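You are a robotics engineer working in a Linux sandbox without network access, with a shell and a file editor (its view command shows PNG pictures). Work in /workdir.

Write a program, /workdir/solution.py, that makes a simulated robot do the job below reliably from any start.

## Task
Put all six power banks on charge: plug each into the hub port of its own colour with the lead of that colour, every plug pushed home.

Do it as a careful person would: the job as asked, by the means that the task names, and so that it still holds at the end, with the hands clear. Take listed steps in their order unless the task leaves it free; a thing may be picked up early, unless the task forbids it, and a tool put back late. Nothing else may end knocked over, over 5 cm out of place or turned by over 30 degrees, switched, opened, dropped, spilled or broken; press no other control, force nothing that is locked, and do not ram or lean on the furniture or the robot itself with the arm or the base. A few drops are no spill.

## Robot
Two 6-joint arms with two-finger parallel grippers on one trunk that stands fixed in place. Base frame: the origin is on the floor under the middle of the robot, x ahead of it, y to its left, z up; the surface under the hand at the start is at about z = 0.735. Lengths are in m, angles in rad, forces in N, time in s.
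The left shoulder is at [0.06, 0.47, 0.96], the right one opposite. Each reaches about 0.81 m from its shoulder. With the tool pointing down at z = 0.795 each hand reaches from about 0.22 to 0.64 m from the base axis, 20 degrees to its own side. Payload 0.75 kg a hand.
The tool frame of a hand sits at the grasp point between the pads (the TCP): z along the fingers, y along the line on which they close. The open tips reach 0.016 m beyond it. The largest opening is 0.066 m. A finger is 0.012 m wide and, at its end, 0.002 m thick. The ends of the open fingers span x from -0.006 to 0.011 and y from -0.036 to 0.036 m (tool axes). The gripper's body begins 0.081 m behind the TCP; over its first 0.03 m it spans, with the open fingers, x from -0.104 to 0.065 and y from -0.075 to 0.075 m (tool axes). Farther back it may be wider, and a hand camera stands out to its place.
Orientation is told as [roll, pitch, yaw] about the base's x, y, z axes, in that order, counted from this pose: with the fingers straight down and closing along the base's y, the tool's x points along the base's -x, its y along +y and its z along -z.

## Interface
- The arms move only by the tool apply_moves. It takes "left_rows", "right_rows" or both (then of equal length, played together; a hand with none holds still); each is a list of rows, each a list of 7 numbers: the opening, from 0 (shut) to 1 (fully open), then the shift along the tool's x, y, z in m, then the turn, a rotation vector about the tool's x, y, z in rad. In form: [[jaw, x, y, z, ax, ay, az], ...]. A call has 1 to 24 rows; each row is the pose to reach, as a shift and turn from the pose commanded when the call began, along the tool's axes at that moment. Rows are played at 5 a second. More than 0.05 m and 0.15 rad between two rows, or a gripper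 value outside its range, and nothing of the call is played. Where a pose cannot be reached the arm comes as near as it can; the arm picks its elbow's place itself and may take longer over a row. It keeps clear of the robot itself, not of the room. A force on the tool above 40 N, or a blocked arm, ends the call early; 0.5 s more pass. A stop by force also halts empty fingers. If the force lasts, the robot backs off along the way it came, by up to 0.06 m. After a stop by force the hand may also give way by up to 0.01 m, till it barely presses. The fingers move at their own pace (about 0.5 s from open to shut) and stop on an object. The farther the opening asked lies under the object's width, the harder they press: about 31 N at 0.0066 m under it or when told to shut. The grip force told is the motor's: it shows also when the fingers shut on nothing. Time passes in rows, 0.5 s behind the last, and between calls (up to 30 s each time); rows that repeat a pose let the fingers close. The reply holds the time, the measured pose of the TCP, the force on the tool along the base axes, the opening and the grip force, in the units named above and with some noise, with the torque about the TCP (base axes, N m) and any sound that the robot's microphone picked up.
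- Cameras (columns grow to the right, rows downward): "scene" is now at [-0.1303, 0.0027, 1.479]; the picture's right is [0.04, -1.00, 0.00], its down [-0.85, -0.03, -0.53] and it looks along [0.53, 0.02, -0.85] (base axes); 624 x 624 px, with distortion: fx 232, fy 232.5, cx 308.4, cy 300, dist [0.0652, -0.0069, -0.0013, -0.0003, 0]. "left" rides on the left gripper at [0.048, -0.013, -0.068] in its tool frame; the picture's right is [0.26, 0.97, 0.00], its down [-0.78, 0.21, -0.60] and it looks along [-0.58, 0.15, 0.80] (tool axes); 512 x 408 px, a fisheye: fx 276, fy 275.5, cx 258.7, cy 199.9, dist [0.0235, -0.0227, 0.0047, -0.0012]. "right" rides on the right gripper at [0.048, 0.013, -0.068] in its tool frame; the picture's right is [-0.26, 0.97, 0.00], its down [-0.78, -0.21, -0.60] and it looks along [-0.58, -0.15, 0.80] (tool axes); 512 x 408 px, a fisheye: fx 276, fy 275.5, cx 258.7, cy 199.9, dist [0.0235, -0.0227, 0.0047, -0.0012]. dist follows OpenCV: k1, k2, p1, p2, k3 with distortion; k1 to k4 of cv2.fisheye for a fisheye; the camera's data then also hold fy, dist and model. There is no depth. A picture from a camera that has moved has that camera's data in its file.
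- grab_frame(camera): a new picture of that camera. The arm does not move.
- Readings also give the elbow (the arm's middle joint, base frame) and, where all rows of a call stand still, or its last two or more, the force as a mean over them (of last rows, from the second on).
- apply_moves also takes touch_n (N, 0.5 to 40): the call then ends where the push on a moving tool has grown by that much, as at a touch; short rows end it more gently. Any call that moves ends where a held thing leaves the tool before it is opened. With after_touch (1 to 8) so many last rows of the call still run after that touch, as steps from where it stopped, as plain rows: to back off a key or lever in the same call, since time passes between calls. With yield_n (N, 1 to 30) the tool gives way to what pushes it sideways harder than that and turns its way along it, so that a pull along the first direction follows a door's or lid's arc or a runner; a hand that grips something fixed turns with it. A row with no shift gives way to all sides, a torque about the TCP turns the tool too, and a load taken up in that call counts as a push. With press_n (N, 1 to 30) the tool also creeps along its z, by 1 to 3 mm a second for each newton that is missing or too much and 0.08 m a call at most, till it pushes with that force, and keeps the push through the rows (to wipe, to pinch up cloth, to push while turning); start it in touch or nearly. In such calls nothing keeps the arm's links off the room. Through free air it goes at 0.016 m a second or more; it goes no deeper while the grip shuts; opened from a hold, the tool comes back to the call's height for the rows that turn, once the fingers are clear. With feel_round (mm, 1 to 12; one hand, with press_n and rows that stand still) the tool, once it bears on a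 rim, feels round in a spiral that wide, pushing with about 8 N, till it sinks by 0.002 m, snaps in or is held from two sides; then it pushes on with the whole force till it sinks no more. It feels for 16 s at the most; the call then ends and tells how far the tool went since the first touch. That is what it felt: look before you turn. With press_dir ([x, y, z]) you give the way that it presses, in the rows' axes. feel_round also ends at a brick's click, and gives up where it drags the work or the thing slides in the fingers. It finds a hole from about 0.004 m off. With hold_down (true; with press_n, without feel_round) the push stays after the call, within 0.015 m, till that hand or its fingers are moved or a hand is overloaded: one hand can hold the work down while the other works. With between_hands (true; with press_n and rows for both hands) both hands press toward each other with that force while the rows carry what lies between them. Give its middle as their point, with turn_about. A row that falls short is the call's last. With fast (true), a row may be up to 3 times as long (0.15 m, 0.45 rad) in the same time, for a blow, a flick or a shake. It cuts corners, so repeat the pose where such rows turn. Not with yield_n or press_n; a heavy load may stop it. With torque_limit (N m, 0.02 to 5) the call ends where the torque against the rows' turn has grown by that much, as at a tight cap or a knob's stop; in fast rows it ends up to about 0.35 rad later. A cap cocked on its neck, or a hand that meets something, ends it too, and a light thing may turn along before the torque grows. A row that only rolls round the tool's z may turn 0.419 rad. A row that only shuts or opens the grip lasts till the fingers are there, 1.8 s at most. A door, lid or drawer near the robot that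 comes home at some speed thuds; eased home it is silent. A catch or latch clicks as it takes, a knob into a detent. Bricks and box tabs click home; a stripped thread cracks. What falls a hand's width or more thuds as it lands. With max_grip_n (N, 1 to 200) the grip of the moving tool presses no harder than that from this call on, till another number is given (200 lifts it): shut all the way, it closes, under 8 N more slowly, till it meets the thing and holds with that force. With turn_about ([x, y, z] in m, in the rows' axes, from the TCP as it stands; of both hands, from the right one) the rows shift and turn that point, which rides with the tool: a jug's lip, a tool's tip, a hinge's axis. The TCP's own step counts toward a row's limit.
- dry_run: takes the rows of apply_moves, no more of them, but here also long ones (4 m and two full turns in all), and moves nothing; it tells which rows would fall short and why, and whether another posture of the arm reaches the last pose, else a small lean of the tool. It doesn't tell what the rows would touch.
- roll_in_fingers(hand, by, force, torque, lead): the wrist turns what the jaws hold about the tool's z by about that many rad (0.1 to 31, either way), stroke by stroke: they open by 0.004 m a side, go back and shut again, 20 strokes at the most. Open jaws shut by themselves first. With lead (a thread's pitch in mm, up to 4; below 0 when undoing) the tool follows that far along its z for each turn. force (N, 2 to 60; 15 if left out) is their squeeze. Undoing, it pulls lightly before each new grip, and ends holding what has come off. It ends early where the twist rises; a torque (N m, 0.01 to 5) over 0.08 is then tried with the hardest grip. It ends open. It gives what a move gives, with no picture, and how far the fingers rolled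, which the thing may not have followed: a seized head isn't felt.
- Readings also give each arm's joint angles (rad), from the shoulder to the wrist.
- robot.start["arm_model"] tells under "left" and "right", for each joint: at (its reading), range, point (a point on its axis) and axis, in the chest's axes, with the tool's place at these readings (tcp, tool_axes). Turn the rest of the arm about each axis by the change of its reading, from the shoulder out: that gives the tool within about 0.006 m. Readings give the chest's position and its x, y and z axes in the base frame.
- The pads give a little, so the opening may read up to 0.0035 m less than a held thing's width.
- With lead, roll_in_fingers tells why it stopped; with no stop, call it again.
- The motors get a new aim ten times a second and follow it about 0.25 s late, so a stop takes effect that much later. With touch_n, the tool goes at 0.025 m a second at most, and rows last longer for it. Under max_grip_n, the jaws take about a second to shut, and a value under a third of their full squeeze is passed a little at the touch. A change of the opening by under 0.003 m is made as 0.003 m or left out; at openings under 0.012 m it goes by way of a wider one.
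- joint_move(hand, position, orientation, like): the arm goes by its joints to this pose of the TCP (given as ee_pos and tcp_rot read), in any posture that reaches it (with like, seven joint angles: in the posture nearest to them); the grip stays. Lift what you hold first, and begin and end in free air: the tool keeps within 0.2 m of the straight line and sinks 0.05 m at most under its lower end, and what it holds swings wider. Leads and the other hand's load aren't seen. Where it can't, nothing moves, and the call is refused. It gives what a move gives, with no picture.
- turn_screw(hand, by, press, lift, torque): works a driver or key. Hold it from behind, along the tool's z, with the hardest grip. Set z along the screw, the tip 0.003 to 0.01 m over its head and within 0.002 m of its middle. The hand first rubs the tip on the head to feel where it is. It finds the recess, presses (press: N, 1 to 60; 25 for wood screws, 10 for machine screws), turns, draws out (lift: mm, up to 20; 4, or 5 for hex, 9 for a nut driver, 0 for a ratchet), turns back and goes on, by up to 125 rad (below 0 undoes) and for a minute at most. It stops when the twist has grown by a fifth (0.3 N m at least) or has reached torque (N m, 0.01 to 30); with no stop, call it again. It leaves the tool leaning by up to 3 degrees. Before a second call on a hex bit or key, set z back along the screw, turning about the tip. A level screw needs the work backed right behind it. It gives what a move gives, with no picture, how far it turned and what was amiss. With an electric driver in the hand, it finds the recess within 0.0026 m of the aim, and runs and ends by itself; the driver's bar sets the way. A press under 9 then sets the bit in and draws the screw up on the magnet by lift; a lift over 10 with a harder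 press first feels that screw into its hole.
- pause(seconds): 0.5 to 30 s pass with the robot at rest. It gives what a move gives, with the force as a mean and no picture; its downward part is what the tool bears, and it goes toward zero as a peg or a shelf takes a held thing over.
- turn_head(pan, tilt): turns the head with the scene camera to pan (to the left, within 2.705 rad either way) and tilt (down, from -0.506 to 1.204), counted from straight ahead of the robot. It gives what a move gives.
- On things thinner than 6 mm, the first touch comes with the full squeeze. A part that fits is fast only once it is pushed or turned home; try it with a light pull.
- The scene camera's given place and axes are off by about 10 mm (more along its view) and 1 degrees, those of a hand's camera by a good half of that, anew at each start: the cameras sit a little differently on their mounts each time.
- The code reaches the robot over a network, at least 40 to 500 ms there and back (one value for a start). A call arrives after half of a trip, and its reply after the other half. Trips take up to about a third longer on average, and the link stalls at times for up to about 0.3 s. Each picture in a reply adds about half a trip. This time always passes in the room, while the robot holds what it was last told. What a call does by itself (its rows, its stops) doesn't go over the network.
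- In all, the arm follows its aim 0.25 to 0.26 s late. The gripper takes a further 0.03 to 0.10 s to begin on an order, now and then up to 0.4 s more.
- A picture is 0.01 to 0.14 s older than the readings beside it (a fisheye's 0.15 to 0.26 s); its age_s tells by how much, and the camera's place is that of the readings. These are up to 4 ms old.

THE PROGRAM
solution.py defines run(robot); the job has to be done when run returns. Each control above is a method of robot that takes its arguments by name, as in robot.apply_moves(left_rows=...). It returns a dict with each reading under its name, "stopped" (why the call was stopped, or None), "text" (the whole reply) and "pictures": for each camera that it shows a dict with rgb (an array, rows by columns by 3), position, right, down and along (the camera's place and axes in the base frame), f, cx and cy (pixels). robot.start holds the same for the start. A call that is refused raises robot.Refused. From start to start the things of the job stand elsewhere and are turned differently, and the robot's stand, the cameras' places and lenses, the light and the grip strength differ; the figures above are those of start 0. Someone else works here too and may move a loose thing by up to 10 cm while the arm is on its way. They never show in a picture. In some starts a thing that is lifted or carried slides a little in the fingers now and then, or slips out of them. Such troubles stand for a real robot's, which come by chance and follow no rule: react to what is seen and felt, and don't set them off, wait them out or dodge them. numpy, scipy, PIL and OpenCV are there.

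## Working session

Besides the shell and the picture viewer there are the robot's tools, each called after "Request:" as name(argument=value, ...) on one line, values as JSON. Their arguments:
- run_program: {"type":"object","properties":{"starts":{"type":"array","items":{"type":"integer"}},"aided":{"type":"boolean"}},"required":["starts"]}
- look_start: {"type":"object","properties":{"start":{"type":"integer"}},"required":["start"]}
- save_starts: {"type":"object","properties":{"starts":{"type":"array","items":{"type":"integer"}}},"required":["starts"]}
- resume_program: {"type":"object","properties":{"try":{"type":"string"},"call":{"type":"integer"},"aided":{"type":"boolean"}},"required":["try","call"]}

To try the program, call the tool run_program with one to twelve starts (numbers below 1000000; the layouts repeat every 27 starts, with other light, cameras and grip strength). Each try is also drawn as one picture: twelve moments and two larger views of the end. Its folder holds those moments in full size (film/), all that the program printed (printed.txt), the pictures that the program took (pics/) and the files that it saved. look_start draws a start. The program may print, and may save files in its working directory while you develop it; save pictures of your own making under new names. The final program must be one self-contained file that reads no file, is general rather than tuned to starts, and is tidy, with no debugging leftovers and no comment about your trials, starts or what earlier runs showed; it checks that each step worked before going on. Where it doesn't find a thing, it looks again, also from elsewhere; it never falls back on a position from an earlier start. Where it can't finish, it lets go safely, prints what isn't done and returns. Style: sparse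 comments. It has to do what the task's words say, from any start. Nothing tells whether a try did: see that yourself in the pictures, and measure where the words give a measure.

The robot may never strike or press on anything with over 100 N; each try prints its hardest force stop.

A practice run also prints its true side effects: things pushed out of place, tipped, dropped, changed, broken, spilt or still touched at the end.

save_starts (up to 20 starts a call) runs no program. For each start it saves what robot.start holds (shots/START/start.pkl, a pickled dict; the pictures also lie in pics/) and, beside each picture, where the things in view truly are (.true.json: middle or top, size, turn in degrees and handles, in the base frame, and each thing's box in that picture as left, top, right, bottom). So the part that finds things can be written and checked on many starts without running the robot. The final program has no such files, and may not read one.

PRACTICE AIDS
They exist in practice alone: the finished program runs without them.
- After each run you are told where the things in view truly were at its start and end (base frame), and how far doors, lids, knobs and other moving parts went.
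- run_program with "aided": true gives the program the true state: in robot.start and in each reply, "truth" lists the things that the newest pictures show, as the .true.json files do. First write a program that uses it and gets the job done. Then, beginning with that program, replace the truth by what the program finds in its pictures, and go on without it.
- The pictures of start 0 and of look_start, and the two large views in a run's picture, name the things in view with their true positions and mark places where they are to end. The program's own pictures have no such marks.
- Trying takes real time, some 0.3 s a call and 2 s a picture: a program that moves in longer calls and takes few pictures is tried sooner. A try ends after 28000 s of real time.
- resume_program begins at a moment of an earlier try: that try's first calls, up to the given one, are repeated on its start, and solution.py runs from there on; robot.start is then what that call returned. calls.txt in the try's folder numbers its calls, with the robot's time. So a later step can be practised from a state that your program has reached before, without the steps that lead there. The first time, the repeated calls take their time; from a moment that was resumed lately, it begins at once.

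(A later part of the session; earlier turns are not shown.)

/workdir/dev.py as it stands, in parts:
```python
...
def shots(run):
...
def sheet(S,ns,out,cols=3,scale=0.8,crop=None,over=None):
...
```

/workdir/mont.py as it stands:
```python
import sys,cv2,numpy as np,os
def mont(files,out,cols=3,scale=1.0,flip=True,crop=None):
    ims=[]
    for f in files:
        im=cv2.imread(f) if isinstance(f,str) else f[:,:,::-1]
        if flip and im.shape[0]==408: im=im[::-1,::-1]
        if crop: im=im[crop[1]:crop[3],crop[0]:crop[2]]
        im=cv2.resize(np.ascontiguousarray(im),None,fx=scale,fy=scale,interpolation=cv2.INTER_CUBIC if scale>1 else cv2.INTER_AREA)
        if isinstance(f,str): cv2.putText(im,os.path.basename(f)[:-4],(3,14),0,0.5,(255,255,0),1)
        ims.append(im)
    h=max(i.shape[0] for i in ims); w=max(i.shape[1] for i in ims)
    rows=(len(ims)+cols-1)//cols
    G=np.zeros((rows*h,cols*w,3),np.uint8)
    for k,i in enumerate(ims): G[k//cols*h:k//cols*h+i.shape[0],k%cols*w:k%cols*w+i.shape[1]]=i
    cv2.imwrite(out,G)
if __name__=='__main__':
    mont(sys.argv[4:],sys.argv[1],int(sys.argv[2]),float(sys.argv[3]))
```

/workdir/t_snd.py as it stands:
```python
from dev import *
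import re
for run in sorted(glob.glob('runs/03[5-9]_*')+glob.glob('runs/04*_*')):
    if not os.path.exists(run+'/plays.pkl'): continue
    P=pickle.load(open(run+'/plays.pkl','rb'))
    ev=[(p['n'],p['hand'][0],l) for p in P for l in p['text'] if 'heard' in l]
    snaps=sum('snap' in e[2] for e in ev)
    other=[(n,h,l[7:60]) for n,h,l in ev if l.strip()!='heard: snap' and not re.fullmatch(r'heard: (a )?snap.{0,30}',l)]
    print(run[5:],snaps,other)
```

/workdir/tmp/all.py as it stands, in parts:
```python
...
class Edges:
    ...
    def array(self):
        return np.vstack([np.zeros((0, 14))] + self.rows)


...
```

```bash
cd /workdir; python3 t_snd.py | grep ^041; python3 summ.py 041_start95 | cut -c1-260
```

```text
041_start75 12 []
041_start76 12 []
041_start77 12 []
041_start78 12 []
041_start79 12 []
041_start83 12 []
041_start84 12 []
041_start85 12 []
041_start90 12 []
041_start91 12 []
041_start94 12 []
041_start95 11 []
== 041_start95
 !! [24] EDGE [200. 198.]
 L56T  !! [37] NOTE yellow is in the lane of red
 L56T [39] FERRY yellow right 28 [-50 -52] -0 2,5 0.91 width 2.0 STEP yW
 L56T [61] FERRY red left 28 [-50 64] -0 4,-5 0.92 width 2.0 STEP rW
 L55T [79] rW c0.00 l 0.45: m1 n.85 o.84 al3 push<16.0,10.4>* seat(60,1.00,-0.) HOME rW
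[124] rN c0.04 l 0.45: m1 n.91 o.81 al3 push<16.0,10.1>* seat(49,0.98,0.6) HOME rN
 L52T  !! [167] NOTE draw wide yellow plug 1.77 0.03 [ 15.4 -42.3] bend [ 182.4 -124.2  737. ]
[167] yW c1.77 r 0.35 RELAY: m.97 n.65 o.80 STEP yW
 L53T [184] FERRY yellow right 28 [-50 8] -17 3,5 0.96 width 1.6 SHORT ['stops so far: 1, the hardest at 48 N', 'stopped in row 9 (righ !! [186] the right hand was stopped
 L30F  L29F  L50T [212] FERRY yellow right 26 [-50 8] -17 -1,5 0.77 width 2.3 STEP yW
 L18F  L29F  L54F [245] FERRY yellow right 27 [-50 8] -17 !! [249] the yellow cord is not where it was
 L54F  L28F  L25F  L49T [260] FERRY yellow right 27 [-50 8] -17 !! [264] the yellow cord is not where it was
 L54F  L25F  L32F  L54F  !! [275] NOTE draw wide yellow plug 1.16 0.01 [-8.6 59.4] bend [280.2 -17.2 737. ]
[275] yW c1.16 l 0.35 RELAY: m.76 n.34 !! [279] lost sight of the wide yellow plug
[284] yW c0.00 l 0.45: m.51 !! [286] the wide yellow plug is not where it was
[291] yN c0.99 l 0.12 RELAY: m.95 n.90 !! [295] something is in the way of the left hand
[303] yN c0.70 r 0.12 RELAY: m.60[306] yN c0.95 l 0.25 RELAY: m.73 n.85 !! [312] something is in the way of the left hand
 L56T [318] FERRY green left 28 [-50 -48] -0 -5,-3 0.97 width 2.0 STEP gW
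 L56T [342] gW c0.00 r 0.45: m.92 n.79 o.62 al2 push<18.0,9.5>* seat(57,0.93,0.4) HOME gW
[390] gN c0.00 r 0.45: m1 n.77 o.60 al5 push<16.0,8.1>* seat(45,0.90,0.6) HOME gN
 L55T  !! [429] NOTE draw wide blue plug 0.76 0.00 [60.  -2.2] bend [ 203.1 -494.2  737. ]
 !! [429] NOTE draw narrow blue plug 0.39 0.00 [59.9 -3.3] bend [ 203.1 -494.2  737. ]
[429] bN c0.39 r 0.0 RELAY: m.97 n.80 o.79 STEP bN
 L56T [445] FERRY blue right 28 [-50 -89] -0 -3,-6 0.96 width 1.6 STEP bW
 L56T [474] bW c0.00 r 0.45: m.97 n.72 o.69 al3 push<16.0,11.7>* seat(56,0.92,0.6) HOME bW
[510] bN c0.00 r 0.45: m.98 n.77 o.72 SLID al2 push<16.0,8.5>* seat(46,0.92,1.1) HOME bN
 L55T [542] FERRY pink right 27 [ -35 -145] -0 -5,0 0.97 width 2.0 STEP pW
 L53T [568] pW c0.00 r 0.45: m.96 n.83 o.76 al2 push<16.0,10.4>* seat(50,0.82,-0.1) HOME pW
[608] pN c0.00 r 0.45: m.95 n.81 o.83 al2 push<16.0,8.2>* seat(46,0.92,0.6) HOME pN
 L54T  L55T [650] wW c0.18 r 0.45: m.91 n.78 o.85 al2 push<16.0,9.4>* seat(52,0.80,-0.4) HOME wW
[690] wN c0.04 r 0.45: m.88 n.92 o.92 al2 push<9.5,2.5> al2 push<16.0,7.7>* seat(36,0.69,-0.1) HOME wN
 !! [747] could not follow the yellow cord
[749] yW c0.00 l 0.45: m.76 n.75 o.29 SLID al5 push<16.0,9.1>* seat(60,0.98,0.2) HOME yW
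 seat(50,0.96,0.2)[804] TUG yN left 25 -9,-8 0.64 width 0.0 !! [806] missed the yellow cord
 seat(49,0.92,0.1) !! [831] found no grip on the yellow cord
 seat(49,0.91,0.1)[843] TUG yN left 28 -10,-3 0.84 width 0.0 !! [845] missed the yellow cord
 seat(49,0.96,0.1) !! [870] found no grip on the yellow cord
 seat(48,0.91,0.3)[882] TUG yN left 21 -2,1 1.00 width 10.9 !! [884] missed the yellow cord
 seat(49,0.94,0.2) !! [912] found no grip on the yellow cord
 seat(50,0.94,0.2) !! [924] found no grip on the yellow cord
 seat(51,0.96,0.)[936] TUG yN right 10 3,-5 0.99 width 1.6 STEP yN
[964] yN c2.06 l 0.25 T RELAY: m.88 n.84 o.59 STEP yN
RESULT 11 home; tries 36 missing yN
```

View /workdir/runs/041_start95/film.png

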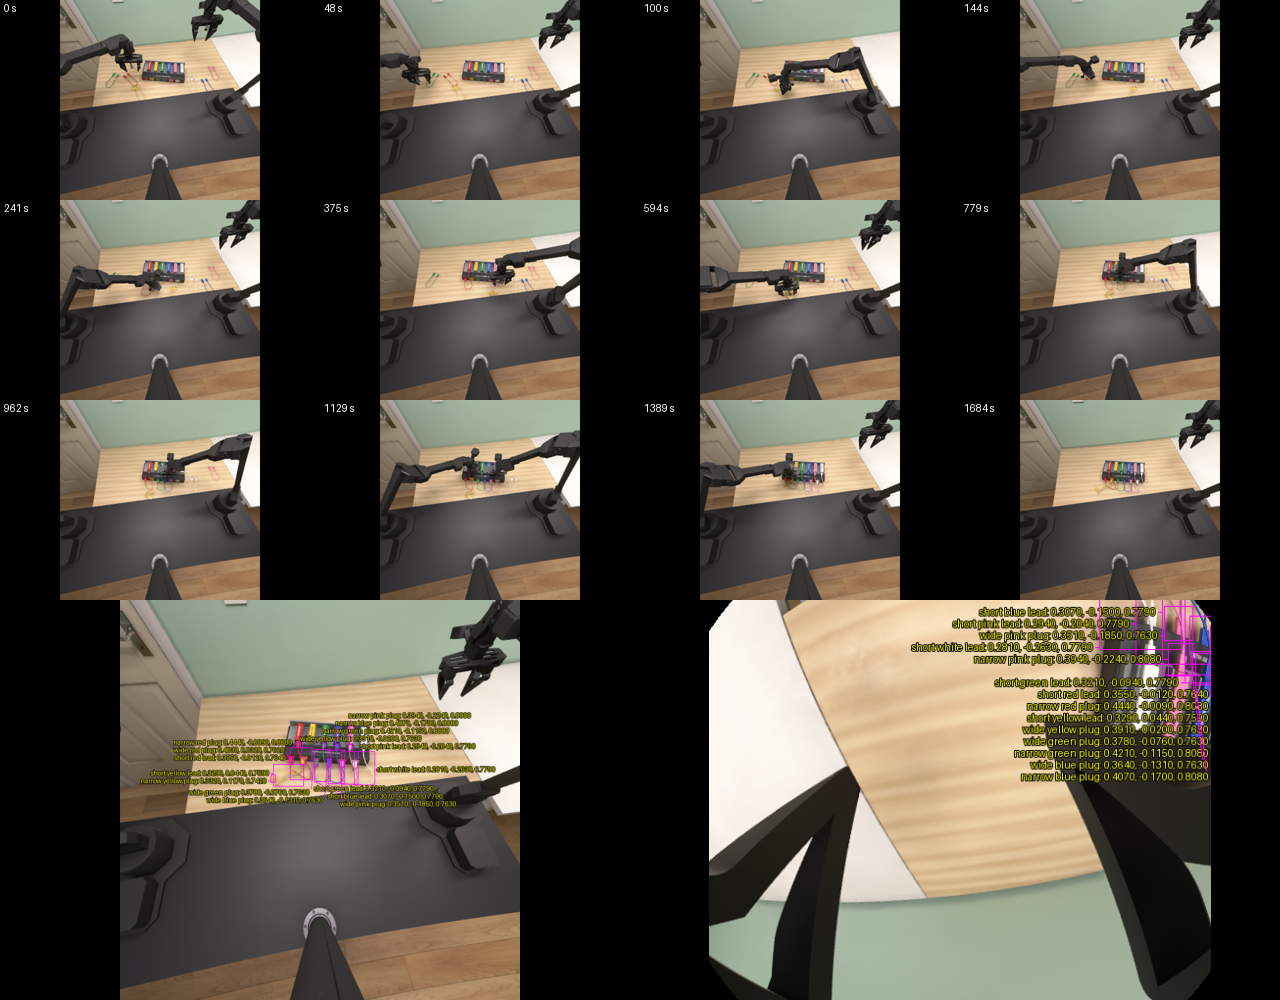

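```bash
cd /workdir; cat dev.py | head -50; cat t_play.py; python3 t_play.py 041_start95 168 192 | cut -c1-250; sed 's/  */ /g' runs/041_start95/printed.txt | awk '/^\[16[0-9]\]/{f=1} f{print; n++} n>60{exit}' | cut -c1-220
```

```text
import glob,pickle,json,sys,os
src=''.join(open(f).read() for f in sorted(glob.glob('/workdir/src/*.py')))
open('/workdir/tmp/all.py','w').write(src)
exec(compile(src,'/workdir/tmp/all.py','exec'))
def loadpic(path):
    d=json.load(open(path.replace('.png','.json'))); d['rgb']=cv2.imread(path)[:,:,::-1].copy(); return Picture(d)
from mont import mont
np.set_printoptions(suppress=True,linewidth=200,precision=3)
def topic(d):
    p=Picture(dict(rgb=d['rgb'],f=d['lens'][0][0],fy=d['lens'][0][1],cx=d['lens'][1][0],cy=d['lens'][1][1],dist=d['lens'][2],model='fisheye',position=d['cam'][:3,3],right=d['cam'][:3,0],down=d['cam'][:3,1],along=d['cam'][:3,2]))
    if d.get('mount') is not None: p.hidden=finger_shadow(p,d['mount'],d['width'],2)
    return p
def log(*a): print(*a)
def show(T): return '%s %s'%(T[:3,3]*1e3,rotvec(T)/DEG)
def shots(run):
    if isinstance(run,int): run=sorted(glob.glob('/workdir/runs/%03d_*'%run))[0]
    elif not run.startswith('/'): run=sorted(glob.glob('/workdir/runs/'+run+'*'))[0]
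    L=pickle.load(open(run+'/shots.pkl','rb')); out={}
    F=sorted([f for f in glob.glob(run+'/pics/*.png') if 'scene' not in f],key=lambda f:int(os.path.basename(f).split('_')[0]))[-len(L):]
    for d,f in zip(L,F):
        assert d['hand'] in os.path.basename(f)
        d['file']=f; out[d['n']]=d
    return out
def getpic(d):
    if 'rgb' not in d: d['rgb']=cv2.imread(d['file'])[:,:,::-1].copy()
    return topic(d)

def sheet(S,ns,out,cols=3,scale=0.8,crop=None,over=None):
    ims=[]
    for n in ns:
        d=S[n]; p=getpic(d); im=d['rgb'].copy()
        if over: im=over(d,p,im)
        im=np.ascontiguousarray(im[::-1,::-1])
        if crop: im=im[crop[1]:crop[3],crop[0]:crop[2]]
        im=cv2.resize(np.ascontiguousarray(im),None,fx=scale,fy=scale,interpolation=cv2.INTER_CUBIC if scale>1 else cv2.INTER_AREA)
        cv2.putText(im,'%d %s'%(n,d['tag']),(3,14),0,0.5,(0,255,255),1); ims.append(im)
    mont(ims,out,cols,1.0,flip=False)
from dev import *
P=pickle.load(open(sorted(glob.glob('runs/'+sys.argv[1]+'*'))[0]+'/plays.pkl','rb'))
lo,hi=int(sys.argv[2]),int(sys.argv[3])
np.set_printoptions(precision=1,linewidth=250)
for p in P:
    if lo<=p['n']<=hi: print(p['n'],p['hand'][0],'read',p['read'][:3,3]*1e3,'z',p['read'][:3,2]*100,'aim',p['last'][-1][:3,3]*1e3,'F',p['force'],'q',np.array(p['raw'])*57.3,'lag',p['lag']*1e3)
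168 r read [ 277.4 -193.7  800.9] z [ 25.2 -26.4 -93.1] aim [ 274.3 -196.4  797.9] F [0.3 2.  4.6] q [ 63.1  23.    0.  116.  -26.   51.5 122.7] lag [-0.9 -2.8 -8.9 -7.   3.4  2.5]
170 r read [ 293.3 -208.3  763.7] z [ 24.9 -26.9 -93. ] aim [ 291.8 -205.5  762.3] F [-3.4 -5.5  5.3] q [ 59.8  28.2   0.  117.1 -29.6  45.2 124.2] lag [ -2.5  -4.6   5.7 -12.7   3.7   6.6]
172 r read [ 292.9 -208.8  762.6] z [ 24.8 -27.1 -93. ] aim [ 287.4 -211.6  759.1] F [0.9 2.3 3.2] q [ 59.8  28.4   0.  117.2 -29.6  45.1 124.4] lag [ -4.7  -3.5 -11.2 -11.8   4.2   2. ]
173 r read [ 292.2 -210.   762.3] z [ 24.7 -27.3 -93. ] aim [ 289.1 -207.8  766.6] F [ 3.7  5.7 -6.7] q [ 59.8  28.3   0.  117.4 -29.6  45.2 124.6] lag [ -5.6  18.6  -9.  -12.    5.    5.4]
174 r read [ 293.  -209.   753.4] z [ 24.7 -27.3 -93. ] aim [ 290.3 -205.1  751.5] F [-3.5 -6.1  3.3] q [ 59.8  29.9   0.  116.9 -30.2  44.2 125.6] lag [-7.2 -4.1  2.3 -8.9 10.2  4.3]
175 r read [ 292.9 -209.   753. ] z [ 24.8 -27.2 -93. ] aim [ 286.5 -210.8  749.2] F [1.4 2.1 4.1] q [ 59.8  29.9   0.  117.  -30.3  44.  125.7] lag [ -8.   -4.  -11.7 -11.4   7.4   5. ]
177 r read [ 292.3 -209.5  752.7] z [ 24.7 -27.4 -93. ] aim [ 286.5 -210.8  749.2] F [1.1 1.6 1.8] q [ 59.8  30.    0.  117.1 -30.3  44.  125.4] lag [ -7.5  -3.6 -10.4 -10.7   7.8   0.6]
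178 r read [ 307.2 -249.6  765.9] z [ 33.7 -33.2 -88.1] aim [ 305.4 -249.2  769.3] F [ 3.9  7.5 -6.3] q [ 57.9  26.7   0.  123.2 -40.9  44.7 132.3] lag [-1.1 16.8 -9.3 -8.9  4.9  4.1]
179 r read [ 307.6 -249.4  757.3] z [ 33.7 -32.9 -88.2] aim [ 306.6 -247.6  754.9] F [-4.5 -5.3  5.3] q [ 57.8  28.1   0.  123.1 -42.1  43.5 133.7] lag [ -1.3  -8.3   7.4 -11.6   2.    3.2]
180 r read [ 308.5 -248.7  756.5] z [ 33.8 -33.4 -88. ] aim [ 306.6 -247.6  754.9] F [-3.9 -5.8  3.4] q [ 57.8  28.5   0.  122.7 -42.   43.8 133.7] lag [ -1.1  -1.7  -0.2 -10.7   7.5   3.9]
181 r read [ 299.2 -236.8  788.9] z [ 34.7 -33.5 -87.6] aim [ 298.1 -230.7  794.1] F [-0.2 -2.  -7.1] q [ 60.5  23.6   0.  121.9 -38.1  49.1 130.8] lag [ -6.7  17.2   3.7 -12.3   3.9   9.5]
182 r read [ 299.2 -235.8  880.9] z [ 36.  -33.3 -87.2] aim [ 299.1 -232.7  887.8] F [-0.9  0.2 -6.8] q [ 60.8  10.2   0.  119.  -32.3  62.5 120. ] lag [  0.1  17.9   8.5 -13.1  -5.3  10.9]
183 r read [ 214.8 -172.7  904.1] z [  0.2  -4.  -99.9] aim [ 213.2 -169.9  904.8] F [-3.4 -7.3 -1.4] q [ 63.1   4.4   0.  115.7  -1.2  61.8  60.4] lag [ -0.8  -1.1   4.5 -13.6   1.2   9.7]
185 r read [ 210.5 -165.7  776.8] z [-49.2 -19.8 -84.8] aim [ 208.6 -164.1  776.6] F [-6.  -7.6  2.4] q [ 54.1  35.7   0.  102.3  17.5  70.8  26.2] lag [ -0.3  -1.9  -0.3 -13.2   0.5  10.9]
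187 r read [ 211.6 -162.7  767.5] z [-49.8 -19.8 -84.4] aim [ 209.5 -159.7  766.4] F [-4.8 -7.5  3.6] q [ 54.1  37.6   0.  101.1  17.7  70.4  25.8] lag [-5.5 -5.4  4.8 -9.1  1.7  6. ]
188 r read [ 212.5 -162.1  766.6] z [-49.6 -19.8 -84.5] aim [ 209.3 -159.1  765.8] F [-5.2 -7.6  2.3] q [ 54.1  37.8   0.  100.9  17.6  70.4  25.8] lag [ -7.3  -4.1   3.  -10.9   1.    5.9]
189 r read [ 211.5 -161.2  753.3] z [-49.4 -20.5 -84.5] aim [ 208.6 -159.   752.8] F [-3.3 -6.4  3.4] q [ 54.4  39.8   0.  100.4  17.6  69.   25.7] lag [ -3.5  -1.2  -1.7 -14.6   3.8  14.3]
190 r read [ 211.3 -161.6  751.8] z [-49.3 -20.8 -84.5] aim [ 208.6 -159.   751.3] F [-4.6 -6.5  4.6] q [ 54.4  40.    0.  100.3  17.6  69.   25.7] lag [ -2.8  -1.1  -1.7 -16.5   5.3  15.6]
191 r read [ 211.4 -161.6  751.1] z [-49.3 -20.6 -84.5] aim [ 208.6 -159.   749.8] F [-4.  -6.6  4.1] q [ 54.4  40.1   0.  100.3  17.6  68.8  25.7] lag [ -3.4  -3.4  -0.8 -15.8   5.9  15.6]
192 r read [ 211.6 -161.6  749.4] z [-49.3 -20.7 -84.5] aim [ 208.6 -159.   748.3] F [-4.  -6.7  5.9] q [ 54.4  40.4   0.  100.2  17.6  68.7  25.5] lag [ -3.5  -2.4  -2.  -16.6   6.5  13.8]
[164] seat s 81 1.00 p 49 0.98 [ 0.6 -0.1 0. ] [ 0.1 -0.4 0.6]
HOME narrow red plug 164
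[167] saw wide yellow plug 0.97 [ 302.7 -216.2] -45
 saw narrow yellow plug 0.95 [ 306.6 -184.4] -10
 saw narrow yellow plug 0.54 [ 250.6 -167.8] 140
 saw narrow yellow plug 0.49 [ 181. -121.5] -175
 saw narrow yellow plug 0.54 [ 180.4 -149.1] 150
 line yellow 52 True
 lies [-57.5 -80.9 4. ] [0. 0. 3.9] 0.26 [ -53.6 -112.7 4. ] [ 0. 0. -31.1] 0.03
NOTE draw wide yellow plug 1.77 0.03 [ 15.4 -42.3] bend [ 182.4 -124.2 737. ]
PLAN wide yellow plug cost 1.77 right 0.35 False [ -28.6 -150.1 4. ] [ 0. 0. -31.1] from [ -53.6 -112.7 4. ] [ 0. 0. -31.1]
[169] mid 0.97 75 [ 302.9 -218.2 735.2] [ 0.7 5.7 -44.9]
[171] near 0.65 49 [ 302.7 -218.5 736.7] [ 1.3 6. -45.3] 0.4
 down [ 2.2 -1.1 1.1] [1.4 2.1 4.1]
[176] open 0.80 59 [-8. -0.8 19.2] [ -0.1 -153.1 -0.7] width 0.0148
 carried [ 3.9 7.5 -6.3] 0.0148
STEP wide yellow plug 181
[184] saw wide yellow plug 0.91 [ 320.4 -254.6] -40
 saw narrow yellow plug 0.98 [ 326.4 -188.6] 10
 saw narrow yellow plug 0.49 [ 273.4 -206.2] -40
 saw narrow yellow plug 0.51 [ 182. -184.9] 140
 saw narrow yellow plug 0.54 [ 181.4 -184. ] -140
 saw narrow white plug 0.44 [ 173.6 -317.2] 90
 line yellow 53 True
 lies [-37.2 -80.2 4. ] [ 0. 0. 23.9] 0.00 [ -27.2 -145.8 4. ] [ 0. 0. -26.1] 0.00
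 ferry cost 2.68 right 2 8 [-50. 8. 0.] [ 0. 0. -17.2] lean 0.00
FERRY yellow right 28 [-50. 8.] -17
[186] tug shift 3,5 0.96 width 1.6 [0.5 1.6 1.5] [-2.2 -3.2 8.7]
 lifted [0. 0. 0.] [-1.2 -0.7 -6.9]
 SHORT ['stops so far: 1, the hardest at 48 N', 'stopped in row 9 (right hand): the force on the tool passed its limit at 48 N (the readings are from after the stop); the commanded pose is now the measured one']
the right hand was stopped; trying again
[208] saw wide yellow plug 0.86 [ 249.7 -159.6] 85
 saw narrow yellow plug 0.98 [ 217.1 -134.9] 145
 saw narrow yellow plug 0.66 [ 178.7 -207. ] 165
 saw narrow white plug 0.44 [ 383.2 -384.8] -25
 saw narrow white plug 0.50 [ 160.5 -274.2] -90
 saw narrow white plug 0.46 [ 160.5 -356.1] -95
 line yellow 30 False
[210] saw wide yellow plug 0.83 [ 249.8 -160.1] 85
 saw narrow yellow plug 0.99 [ 217.8 -135.4] 145
 saw narrow white plug 0.76 [ 379.1 -385. ] -20
 line yellow 29 False
[212] saw wide yellow plug 0.86 [ 250.4 -160. ] 85
 saw narrow yellow plug 0.99 [ 217.7 -135.9] 145
 saw narrow yellow plug 0.47 [ 255.6 -208.1] -15
 saw narrow yellow plug 0.52 [ 187.6 -222.3] 165
 saw wide white plug 0.28 [ 176. -304.4] 90
 line yellow 50 True
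 lies [-155.4 -55.1 4. ] [ 0. 0. 158.9] 0.00 [-117.9 -70.7 4. ] [ 0. 0. 98.9] 0.10
 ferry cost 2.00 right 0 8 [-50. 8. 0.] [ 0. 0. -17.2] lean 0.00
FERRY yellow right 26 [-50. 8.] -17
[214] tug shift -1,5 0.77 width 2.3 [1.4 3.1 1.3] [-2. -3.5 7.8]
 lifted [0. 0. 0.] [-0.3 -0.6 -5.6]
STEP wide yellow plug 234
[236] saw wide yellow plug 0.85 [241. 5.1] -140
 saw narrow yellow plug 0.84 [282.6 -24.4] -65
 saw narrow yellow plug 0.47 [299.4 46.6] -20
 saw narrow white plug 0.49 [ 153.1 -178.3] -90
 saw narrow white plug 0.27 [239.2 -6.6] -45
 line yellow 18 False
[238] saw wide yellow plug 0.74 [241.2 3.3] -140
```

```bash
cd /workdir; python3 t_play.py 041_start95 193 235 | cut -c1-250; grep -n "^20[0-9]\|^19[89]" runs/041_start95/calls.txt | cut -c1-400
```

```text
193 r read [ 211.6 -161.4  749.3] z [-49.3 -20.8 -84.5] aim [ 208.6 -159.   746.8] F [-6.5 -8.2  8.5] q [ 54.4  40.4   0.  100.2  17.6  68.7  25.3] lag [ -3.   -5.8  -1.9 -17.4   9.5  11.4]
194 r read [ 211.4 -160.7  748.8] z [-49.3 -20.5 -84.5] aim [ 208.6 -159.   746.8] F [-4.5 -6.8  7.8] q [ 54.5  40.5   0.  100.1  17.7  68.6  25.2] lag [ -2.5  -4.1  -3.1 -14.8   7.8   9.1]
195 r read [ 211.5 -160.6  748.7] z [-49.4 -20.3 -84.5] aim [ 208.6 -159.   745.3] F [-2.7 -6.4 10.6] q [ 54.5  40.5   0.  100.1  17.7  68.6  25.1] lag [ -3.   -7.7  -2.4 -14.3  10.1   8.5]
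196 r read [ 211.1 -159.2  748.7] z [-49.4 -19.9 -84.7] aim [ 208.6 -159.   745.3] F [-2.  -3.3  9.4] q [ 54.5  40.5   0.  100.1  18.   68.4  25. ] lag [-1.8 -8.1 -2.7 -9.8  6.9  7. ]
197 r read [ 210.9 -158.7  748.4] z [-49.4 -19.9 -84.7] aim [ 208.6 -159.   745.3] F [-2.2 -3.2  8.7] q [ 54.6  40.5   0.  100.1  18.   68.3  25. ] lag [-0.7 -7.3 -3.3 -9.3  5.8  7.6]
198 r read [ 211.7 -159.8  752.9] z [-48.7 -20.4 -84.9] aim [ 210.3 -159.1  760. ] F [ 5.3  8.1 -7.7] q [ 54.6  39.8   0.  100.3  17.5  68.8  25.4] lag [ -0.   22.  -10.8  -8.1  -4.4   2.6]
199 r read [ 212.4 -161.9  850.9] z [-48.1 -21.1 -85.1] aim [ 212.9 -158.1  860.2] F [-1.2 -0.7 -6.9] q [54.7 26.9  0.  99.8 15.8 81.5 29.8] lag [  0.5  21.7   5.5 -10.   -6.    4. ]
200 r read [ 202.  -163.1  948.9] z [-48.8 -25.7 -83.4] aim [ 335.4 -100.5 1009.5] F [-1.6  1.6 -9.1] q [56.2 18.6  0.  92.9 15.4 98.4 35.8] lag [0. 0. 0. 0. 0. 0.]
202 r read [ 205.  -162.6  764.2] z [-49.5 -24.4 -83.4] aim [ 202.6 -162.2  760.5] F [-3.6 -5.5  4.5] q [ 55.6  38.8   0.  100.1  16.5  71.9  27.9] lag [ -7.2 -10.9   6.3   9.4   3.   -3.4]
203 r read [ 204.6 -162.2  763.8] z [-49.7 -24.2 -83.3] aim [ 204.5 -162.2  760.5] F [-3.2 -4.7  4. ] q [ 55.6  38.9   0.  100.   16.7  71.9  27.7] lag [-7.2 -9.2  5.5 12.6  2.8 -8. ]
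204 r read [ 220.8 -155.1  794. ] z [-50.3 -23.2 -83.2] aim [ 225.2 -151.5  800.6] F [-0.3 -0.9 -6.3] q [54.1 36.7  0.  96.4 16.2 77.6 27.9] lag [-1.6 14.4 11.8 10.9 -4.4 -8.7]
205 r read [ 220.7 -154.7  901. ] z [-51.  -21.9 -83.2] aim [ 222.6 -151.7  908.5] F [ 0.  -0.9 -6.7] q [53.8 24.8  0.  93.1 16.4 92.1 31.7] lag [-6.9 13.7 14.9 11.  -6.5 -7.6]
207 r read [ 231.  -209.6  900.3] z [ -2.1  -4.6 -99.9] aim [ 232.2 -203.3  905.7] F [-4.  -6.2 -0.1] q [ 57.    1.4   0.  120.5  -0.5  61.   53.6] lag [ -9.4   7.1  12.7   3.4   5.1 -13.3]
209 r read [ 195.  -201.5  902.9] z [ -0.7  -4.1 -99.9] aim [ 194.8 -199.6  909.9] F [ 4.6  8.2 -0.8] q [ 63.7  -1.1   0.  123.   -0.7  60.4  60.4] lag [-2.9 22.5  0.9 -1.   0.2 -0.9]
211 r read [ 207.3 -159.4  904. ] z [ -0.7  -3.1 -99.9] aim [ 208.  -154.8  909.9] F [-3.  -7.3 -1.2] q [ 64.8   5.8   0.  113.9  -0.5  62.2  61.6] lag [-3.3  7.4 12.6 -1.  -1.7 -4.3]
213 r read [ 216.  -199.6  778.6] z [-29.7  -7.  -95.2] aim [ 216.6 -197.8  780.2] F [-1.7 -0.8  2.7] q [ 52.9  24.2   0.  119.1  14.5  51.5  34.7] lag [-0.7  2.3  5.1 -1.7 -4.3 -0.5]
215 r read [ 216.6 -193.6  768.6] z [-29.7  -7.  -95.2] aim [ 219.1 -187.   771.7] F [-3.7 -6.4  3.7] q [ 53.4  26.4   0.  117.9  14.8  50.5  34.6] lag [-4.1  3.5 14.4 -3.6 -0.2 -2.4]
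216 r read [ 216.8 -192.9  756. ] z [-29.6  -6.9 -95.3] aim [ 218.8 -187.1  758.5] F [-3.7 -5.   3.9] q [ 53.4  28.4   0.  117.7  15.3  48.6  34.3] lag [-4.1  2.9 12.  -3.4  0.2  5.2]
217 r read [ 216.6 -192.6  754.6] z [-29.6  -6.9 -95.3] aim [ 218.8 -187.1  757. ] F [-3.5 -4.7  4.5] q [ 53.4  28.7   0.  117.7  15.3  48.3  34.3] lag [-3.1  2.8 11.7 -3.5  0.1  6.3]
218 r read [ 216.7 -192.6  752.9] z [-29.6  -6.9 -95.3] aim [ 218.8 -187.1  755.5] F [-2.9 -5.1  5.3] q [ 53.4  28.9   0.  117.7  15.4  48.1  34.2] lag [-3.4  3.3 11.5 -3.2 -0.2  5.8]
219 r read [ 216.6 -192.2  751.6] z [-29.6  -6.9 -95.3] aim [ 218.8 -187.1  754. ] F [-3.5 -4.6  3.9] q [ 53.5  29.2   0.  117.6  15.5  47.9  34.2] lag [-2.4  3.4 10.5 -3.   0.4  6.9]
220 r read [ 216.7 -192.   750.5] z [-29.4  -6.8 -95.3] aim [ 218.8 -187.1  752.5] F [-2.4 -3.4  3.8] q [ 53.5  29.3   0.  117.6  15.5  47.7  33.9] lag [-2.2  1.6 11.1 -3.3 -0.3  4.4]
221 r read [ 216.7 -191.8  750.4] z [-29.4  -6.6 -95.3] aim [ 218.8 -187.1  751. ] F [-3.6 -5.2  9.3] q [ 53.5  29.4   0.  117.6  15.5  47.6  33.8] lag [-2.1 -2.3 11.4 -3.3  2.3  3.5]
222 r read [ 216.8 -192.   750.2] z [-29.7  -6.9 -95.2] aim [ 218.8 -187.1  751. ] F [-3.6 -6.3  8.5] q [ 53.5  29.5   0.  117.4  15.5  47.9  33.8] lag [-2.7  0.4  8.  -4.3  7.7  2.1]
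223 r read [ 216.8 -191.9  750.2] z [-29.7  -6.9 -95.2] aim [ 218.8 -187.1  749.5] F [-2.8 -3.8 11.2] q [ 53.5  29.5   0.  117.4  15.5  47.9  33.8] lag [-2.6 -3.8  8.1 -5.2 11.5  3.6]
224 r read [ 217.2 -190.8  750. ] z [-29.8  -6.6 -95.2] aim [ 218.8 -187.1  749.5] F [-1.9 -4.3 11.6] q [ 53.5  29.6   0.  117.3  15.7  47.8  33.5] lag [-3.  -2.2  5.8 -1.7 10.1 -1. ]
225 r read [ 217.2 -191.   750. ] z [-29.8  -6.6 -95.2] aim [ 218.8 -187.1  750.3] F [-2.2 -4.3 10.7] q [ 53.4  29.6   0.  117.3  15.7  47.8  33.5] lag [-3.4 -0.1  6.  -1.2  8.  -2.1]
226 r read [ 217.1 -190.3  749.9] z [-29.6  -6.6 -95.3] aim [ 218.8 -187.1  750.3] F [-2.  -3.5  7.8] q [ 53.5  29.6   0.  117.3  15.7  47.7  33.6] lag [-1.6  0.2  5.3 -1.5  6.5 -0.3]
227 r read [ 215.7 -191.6  753.5] z [-30.2  -7.2 -95.1] aim [ 220.  -185.5  763.2] F [ 0.5  0.7 -7.3] q [ 53.6  29.1   0.  117.3  15.5  48.7  34. ] lag [-1.3 29.5  3.2  1.5  1.2  1.1]
228 r read [ 215.8 -190.8  854.3] z [-29.6  -6.8 -95.3] aim [ 220.3 -184.7  865. ] F [-0.3 -0.6 -5.6] q [ 53.7  14.3   0.  115.3  12.7  64.4  39.2] lag [ 1.  22.1 17.2 -1.2 -6.4  5.4]
230 r read [ 333.9  -99.9 1006.7] z [ -1.2  -3.7 -99.9] aim [ 336.4  -98.2 1014.8] F [-5.1 -7.  -2.6] q [53.8 22.1  0.  69.7 -0.7 90.3 -3.6] lag [ 2.1  9.4 12.8  0.4  3.2  2.1]
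232 r read [237.  -42.2 835.6] z [  -0.4   -2.8 -100. ] aim [235.8 -39.6 838.2] F [1.3 0.4 3.5] q [67.7 31.6  0.  88.1 -0.5 61.8 10.6] lag [-3.6  2.4  5.9 -2.6 -2.   0.1]
233 r read [236.7 -42.2 835.3] z [  -0.4   -2.8 -100. ] aim [235.8 -39.6 838.2] F [0.9 1.  3.7] q [67.7 31.7  0.  88.2 -0.5 61.8 10.6] lag [-3.1  2.8  6.4 -2.5 -2.6  0.4]
234 r read [236.2 -42.2 866.7] z [ -0.6  -3.5 -99.9] aim [237.9 -35.4 886. ] F [ 0.4  0.4 -7.3] q [67.8 29.1  0.  85.9 -0.4 67.1 10.6] lag [-2.1 34.5 11.8 -0.3  1.2  1. ]
235 r read [244.3 -65.1 907.2] z [  -0.3   -2.3 -100. ] aim [245.7 -65.2 920.6] F [ 5.2 11.1 -2.8] q [65.7 22.4  0.  88.6 -0.4 70.3 62.3] lag [ 3.4 31.7 -2.5 -1.  -0.9 -3.3]
198:198 348.2 s apply_moves
199:199 353.2 s apply_moves
200:200 356.4 s apply_moves
201:201 357.2 s joint_move
202:202 365.7 s apply_moves
203:203 366.9 s apply_moves
204:204 368.3 s apply_moves
205:205 369.9 s apply_moves
206:206 371.9 s joint_move
207:207 375.1 s apply_moves
208:208 375.1 s grab_frame
209:209 379.0 s apply_moves
```

```bash
cd /workdir; cat > t_v.py <<'EOF'
from dev import *
S=shots(sys.argv[1]); ns=[int(a) for a in sys.argv[2:]]
sheet(S,ns,'tmp/a.png',3,0.85)
EOF
python3 t_v.py 041_start95 167 184 186 208 212 214 236 245 260; ls runs/041_start95/film; cat plat.py | head -30
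```

```text
00_0s.png
01_48s.png
02_100s.png
03_144s.png
04_241s.png
05_375s.png
06_594s.png
07_779s.png
08_962s.png
09_1129s.png
10_1389s.png
11_1684s.png
from dev import *
p=loadpic('runs/019_start0/pics/045_right.png'); s=loadpic('runs/019_start0/pics/044_scene.png')
print(p.cam[:3,3])
ims=[]
im=p.rgb.astype(np.uint8).copy()
# scene ray through the platform's front edge
xs=np.arange(0.1,0.35,.001); ys=np.arange(-.05,.2,.005)
top,_=s.from_above(s.rgb,xs,ys,TABLE); prof=top.mean((1,2)); print([(round(x,3),int(v)) for x,v in zip(xs[90:160:4],prof[90:160:4])])
xe=.213
for z,c in ((.735,(255,0,0)),(.785,(0,255,0)),(.835,(0,0,255)),(.885,(255,255,0))):
    x=s.cam[0,3]+(xe-s.cam[0,3])*(s.cam[2,3]-z)/(s.cam[2,3]-TABLE); print(z,x)
    for y in np.arange(-.1,.7,.02):
        uv=p.pixels(np.array([x,y,z])); cv2.circle(im,tuple(np.rint(uv).astype(int).tolist()),1,c,-1)
for y in np.arange(-.1,.7,.02):
    uv=p.pixels(np.array([.237,y,TABLE])); cv2.circle(im,tuple(np.rint(uv).astype(int).tolist()),1,(255,0,255),-1)
mont([im],'tmp/m.png',1,2)
```

View /workdir/tmp/a.png

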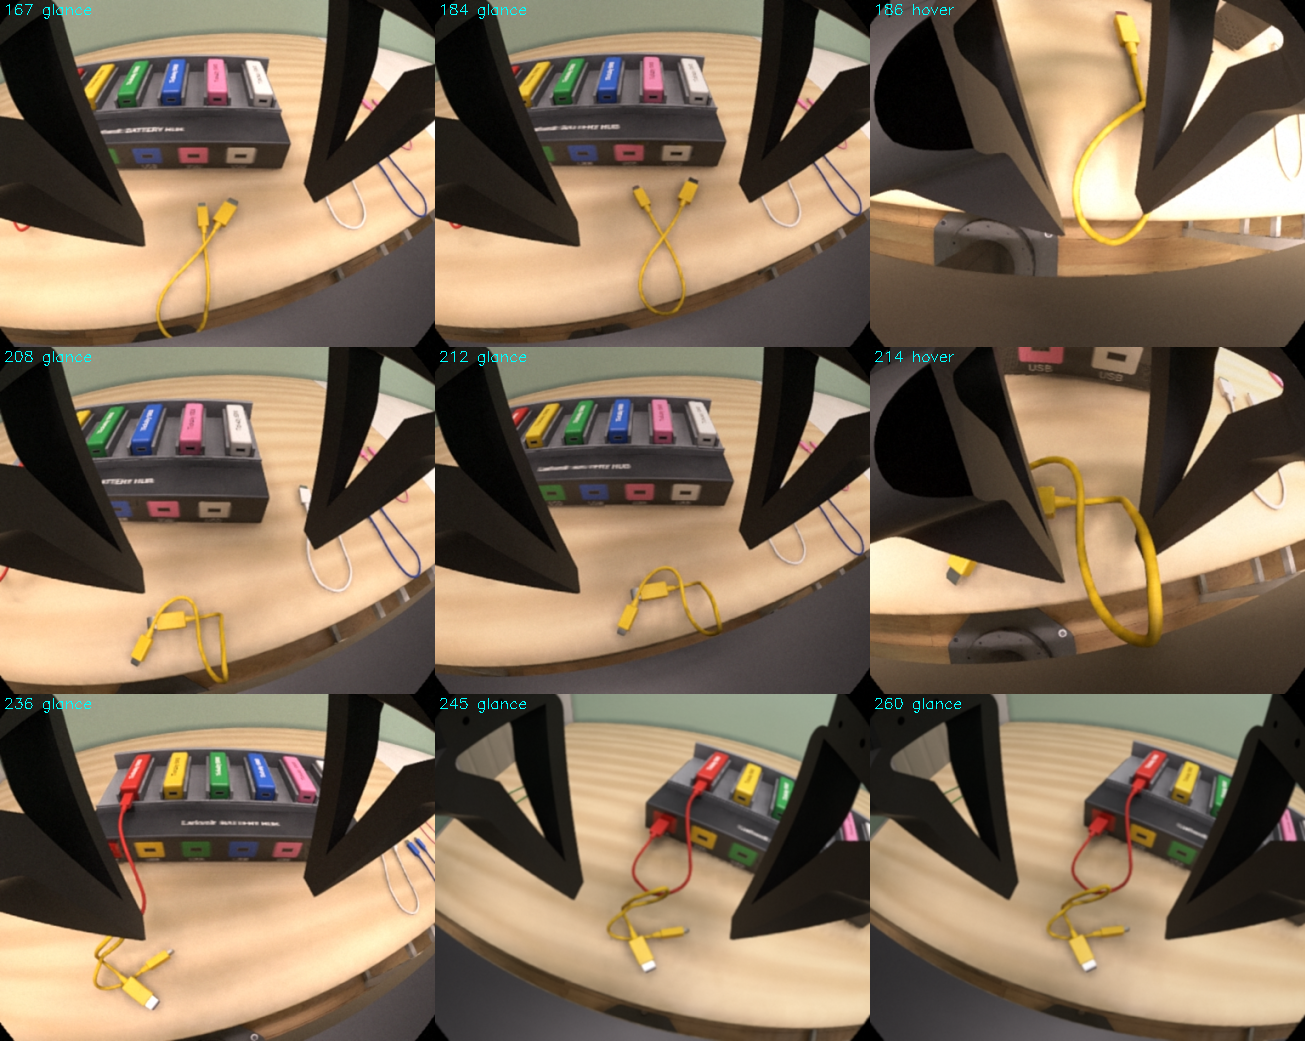

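```bash
cd /workdir; cat > solution.py <<'EOF'
import numpy as np
from scipy.spatial.transform import Rotation
DOWN=np.diag([-1.,1,-1])
def run(robot):
    r=robot.start
    R=Rotation.from_euler('xyz',r['right_tcp_rot']).as_matrix()@DOWN
    for k in range(7):
        d=R.T@np.array([0,0,0.02])
        r=robot.apply_moves(right_rows=[[0,*d,0,0,0]]*2,touch_n=15)
        print(k,np.round(r['right_ee_pos'],3),r['right_ft_force'],r['stopped'])
        robot.grab_frame(camera='right')
        if k in (2,4): robot.grab_frame(camera='scene')
        if r['stopped']: break
EOF
```

```text
(no output)
```

Request:
resume_program(try="041_start95", call=199)

```text
start 95: the program ran to its end; ended at 366 s after 16 calls; force stops 0; side effects: lead yellow is still touched; picture: runs/042_start95/film.png
truly, at the start (base frame, m): short red lead middle [0.424, 0.148, 0.737]; wide red plug middle [0.48, 0.212, 0.739], turned -55.0 degrees; narrow red plug middle [0.504, 0.18, 0.739], turned -55.0 degrees; short yellow lead middle [0.274, 0.09, 0.737]; wide yellow plug middle [0.344, 0.14, 0.739], turned -68.0 degrees; narrow yellow plug middle [0.36, 0.103, 0.739], turned -68.0 degrees; short green lead middle [0.439, 0.336, 0.737]; wide green plug middle [0.521, 0.312, 0.739], turned -120.0 degrees; narrow green plug middle [0.502, 0.277, 0.739], turned -120.0 degrees; short blue lead middle [0.25, -0.497, 0.737]; wide blue plug middle [0.33, -0.468, 0.739], turned -84.0 degrees; narrow blue plug middle [0.335, -0.508, 0.739], turned -84.0 degrees; short pink lead middle [0.373, -0.597, 0.737]; wide pink plug middle [0.457, -0.582, 0.739], turned -94.0 degrees; narrow pink plug middle [0.456, -0.622, 0.739], turned -94.0 degrees; short white lead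 middle [0.28, -0.369, 0.737]
truly, at the end (base frame, m): short red lead middle [0.347, 0.012, 0.785]; wide red plug middle [0.404, 0.033, 0.763], turned -104.0 degrees; narrow red plug middle [0.447, -0.007, 0.809], turned -104.0 degrees; short yellow lead middle [0.207, -0.167, 0.925]; wide yellow plug middle [0.238, -0.158, 0.861], turned -164.0 degrees; narrow yellow plug middle [0.198, -0.17, 0.826], turned -162.0 degrees; short green lead middle [0.439, 0.336, 0.737]; wide green plug middle [0.521, 0.312, 0.739], turned -120.0 degrees; narrow green plug middle [0.502, 0.277, 0.739], turned -120.0 degrees; short blue lead middle [0.25, -0.497, 0.737]; wide blue plug middle [0.33, -0.468, 0.739], turned -84.0 degrees; narrow blue plug middle [0.335, -0.508, 0.739], turned -84.0 degrees; short pink lead middle [0.373, -0.597, 0.737]; wide pink plug middle [0.457, -0.582, 0.739], turned -94.0 degrees; narrow pink plug middle [0.456, -0.622, 0.739], turned -94.0 degrees; short white lead middle [0.28, -0.369, 0.737]
0 [ 0.212 -0.162  0.871] [-0.2, 0.1, -5.9] None
1 [ 0.212 -0.162  0.891] [0.0, -0.1, -6.0] None
2 [ 0.212 -0.162  0.911] [0.6, -0.3, -6.5] None
3 [ 0.211 -0.163  0.93 ] [0.9, -0.1, -7.3] None
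4 [ 0.212 -0.163  0.951] [-0.9, 0.3, -6.9] None
5 [ 0.212 -0.163  0.971] [0.3, 0.1, -6.4] None
6 [ 0.211 -0.163  0.99 ] [0.7, 1.6, -6.5] None
```

```bash
cd /workdir; cat > solution.py <<'EOF'
def run(robot):
    print(robot.start['text'])
    robot.grab_frame(camera='right'); robot.grab_frame(camera='scene')
EOF
```

```text
(no output)
```

Request:
resume_program(try="041_start95", call=200)

```text
start 95: the program ran to its end; ended at 357 s after 2 calls; force stops 1, the hardest at 48 N; side effects: lead yellow c is still touched; lead yellow is still touched; lead yellow a does not stay where it was left; picture: runs/043_start95/film.png
truly, at the start (base frame, m): short red lead middle [0.424, 0.148, 0.737]; wide red plug middle [0.48, 0.212, 0.739], turned -55.0 degrees; narrow red plug middle [0.504, 0.18, 0.739], turned -55.0 degrees; short yellow lead middle [0.274, 0.09, 0.737]; wide yellow plug middle [0.344, 0.14, 0.739], turned -68.0 degrees; narrow yellow plug middle [0.36, 0.103, 0.739], turned -68.0 degrees; short green lead middle [0.439, 0.336, 0.737]; wide green plug middle [0.521, 0.312, 0.739], turned -120.0 degrees; narrow green plug middle [0.502, 0.277, 0.739], turned -120.0 degrees; short blue lead middle [0.25, -0.497, 0.737]; wide blue plug middle [0.33, -0.468, 0.739], turned -84.0 degrees; narrow blue plug middle [0.335, -0.508, 0.739], turned -84.0 degrees; short pink lead middle [0.373, -0.597, 0.737]; wide pink plug middle [0.457, -0.582, 0.739], turned -94.0 degrees; narrow pink plug middle [0.456, -0.622, 0.739], turned -94.0 degrees; short white lead middle [0.28, -0.369, 0.737]
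truly, at the end (base frame, m): short red lead middle [0.347, 0.012, 0.785]; wide red plug middle [0.404, 0.033, 0.763], turned -104.0 degrees; narrow red plug middle [0.447, -0.007, 0.809], turned -104.0 degrees; short yellow lead middle [0.201, -0.163, 0.874]; wide yellow plug middle [0.232, -0.158, 0.819], turned -165.0 degrees; narrow yellow plug middle [0.179, -0.161, 0.763], turned -165.0 degrees; short green lead middle [0.439, 0.336, 0.737]; wide green plug middle [0.521, 0.312, 0.739], turned -120.0 degrees; narrow green plug middle [0.502, 0.277, 0.739], turned -120.0 degrees; short blue lead middle [0.25, -0.497, 0.737]; wide blue plug middle [0.33, -0.468, 0.739], turned -84.0 degrees; narrow blue plug middle [0.335, -0.508, 0.739], turned -84.0 degrees; short pink lead middle [0.373, -0.597, 0.737]; wide pink plug middle [0.457, -0.582, 0.739], turned -94.0 degrees; narrow pink plug middle [0.456, -0.622, 0.739], turned -94.0 degrees; short white lead middle [0.28, -0.369, 0.737]
time: 356.4
left_ee_pos: [0.3604, 0.5035, 1.0488]
left_tcp_rot: [-0.068, 0.038, 0.065]
left_ft_force: [-1.3, -0.4, 0.0]
left_torque: [0.04, -0.05, 0.03]
left_width: 0.0659
left_grasp_force: 0.0
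left_joint angles: [-0.154, -0.159, 0.0, 1.787, 0.065, 1.557, -0.093]
left_elbow: [0.0708, 0.472, 1.2661]
right_ee_pos: [0.202, -0.163, 0.9489]
right_tcp_rot: [-0.105, 0.576, 0.293]
right_ft_force: [-0.1, 2.1, -9.8]
right_torque: [-0.11, 0.0, 0.01]
right_width: 0.0012
right_grasp_force: 33.2
right_joint angles: [0.981, 0.325, 0.0, 1.621, 0.269, 1.717, 0.625]
right_elbow: [0.144, -0.344, 1.225]
right joints allow a turn about the tool's z of: [2.443, -3.665]
chest position: [-0.0001, 0.0001, 0.9599]
chest axes: [[1.0, 0.0, 0.0], [0.0, 1.0, 0.0], [0.0, 0.0, 1.0]]
head pan, tilt: [-0.168, 1.103]
stops so far: 1, the hardest at 48 N
stopped in row 9 (right hand): the force on the tool passed its limit at 48 N (the readings are from after the stop); the commanded pose is now the measured one
```

```bash
cd /workdir; ls runs/043_start95/pics runs/042_start95/pics; python3 - <<'EOF'
import cv2,glob,numpy as np
from mont import mont
F=sorted(glob.glob('runs/043_start95/pics/*.png'))
print(F)
r=[f for f in F if 'right' in f][-1]; s=[f for f in F if 'scene' in f][-1]
a=cv2.imread(r)[::-1,::-1]; b=cv2.imread(s)[240:400,300:500]
a=cv2.resize(a,None,fx=1.3,fy=1.3); b=cv2.resize(b,(a.shape[1],a.shape[0]),interpolation=cv2.INTER_CUBIC)
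cv2.imwrite('tmp/a.png',np.hstack([a,b]))
EOF
```

```text
runs/042_start95/pics:
238_right.json
238_right.png
240_right.json
240_right.png
242_right.json
242_right.png
243_scene.json
243_scene.png
245_right.json
245_right.png
247_right.json
247_right.png
248_scene.json
248_scene.png
250_right.json
250_right.png
252_right.json
252_right.png

runs/043_start95/pics:
238_right.json
238_right.png
239_scene.json
239_scene.png
['runs/043_start95/pics/238_right.png', 'runs/043_start95/pics/239_scene.png']
```

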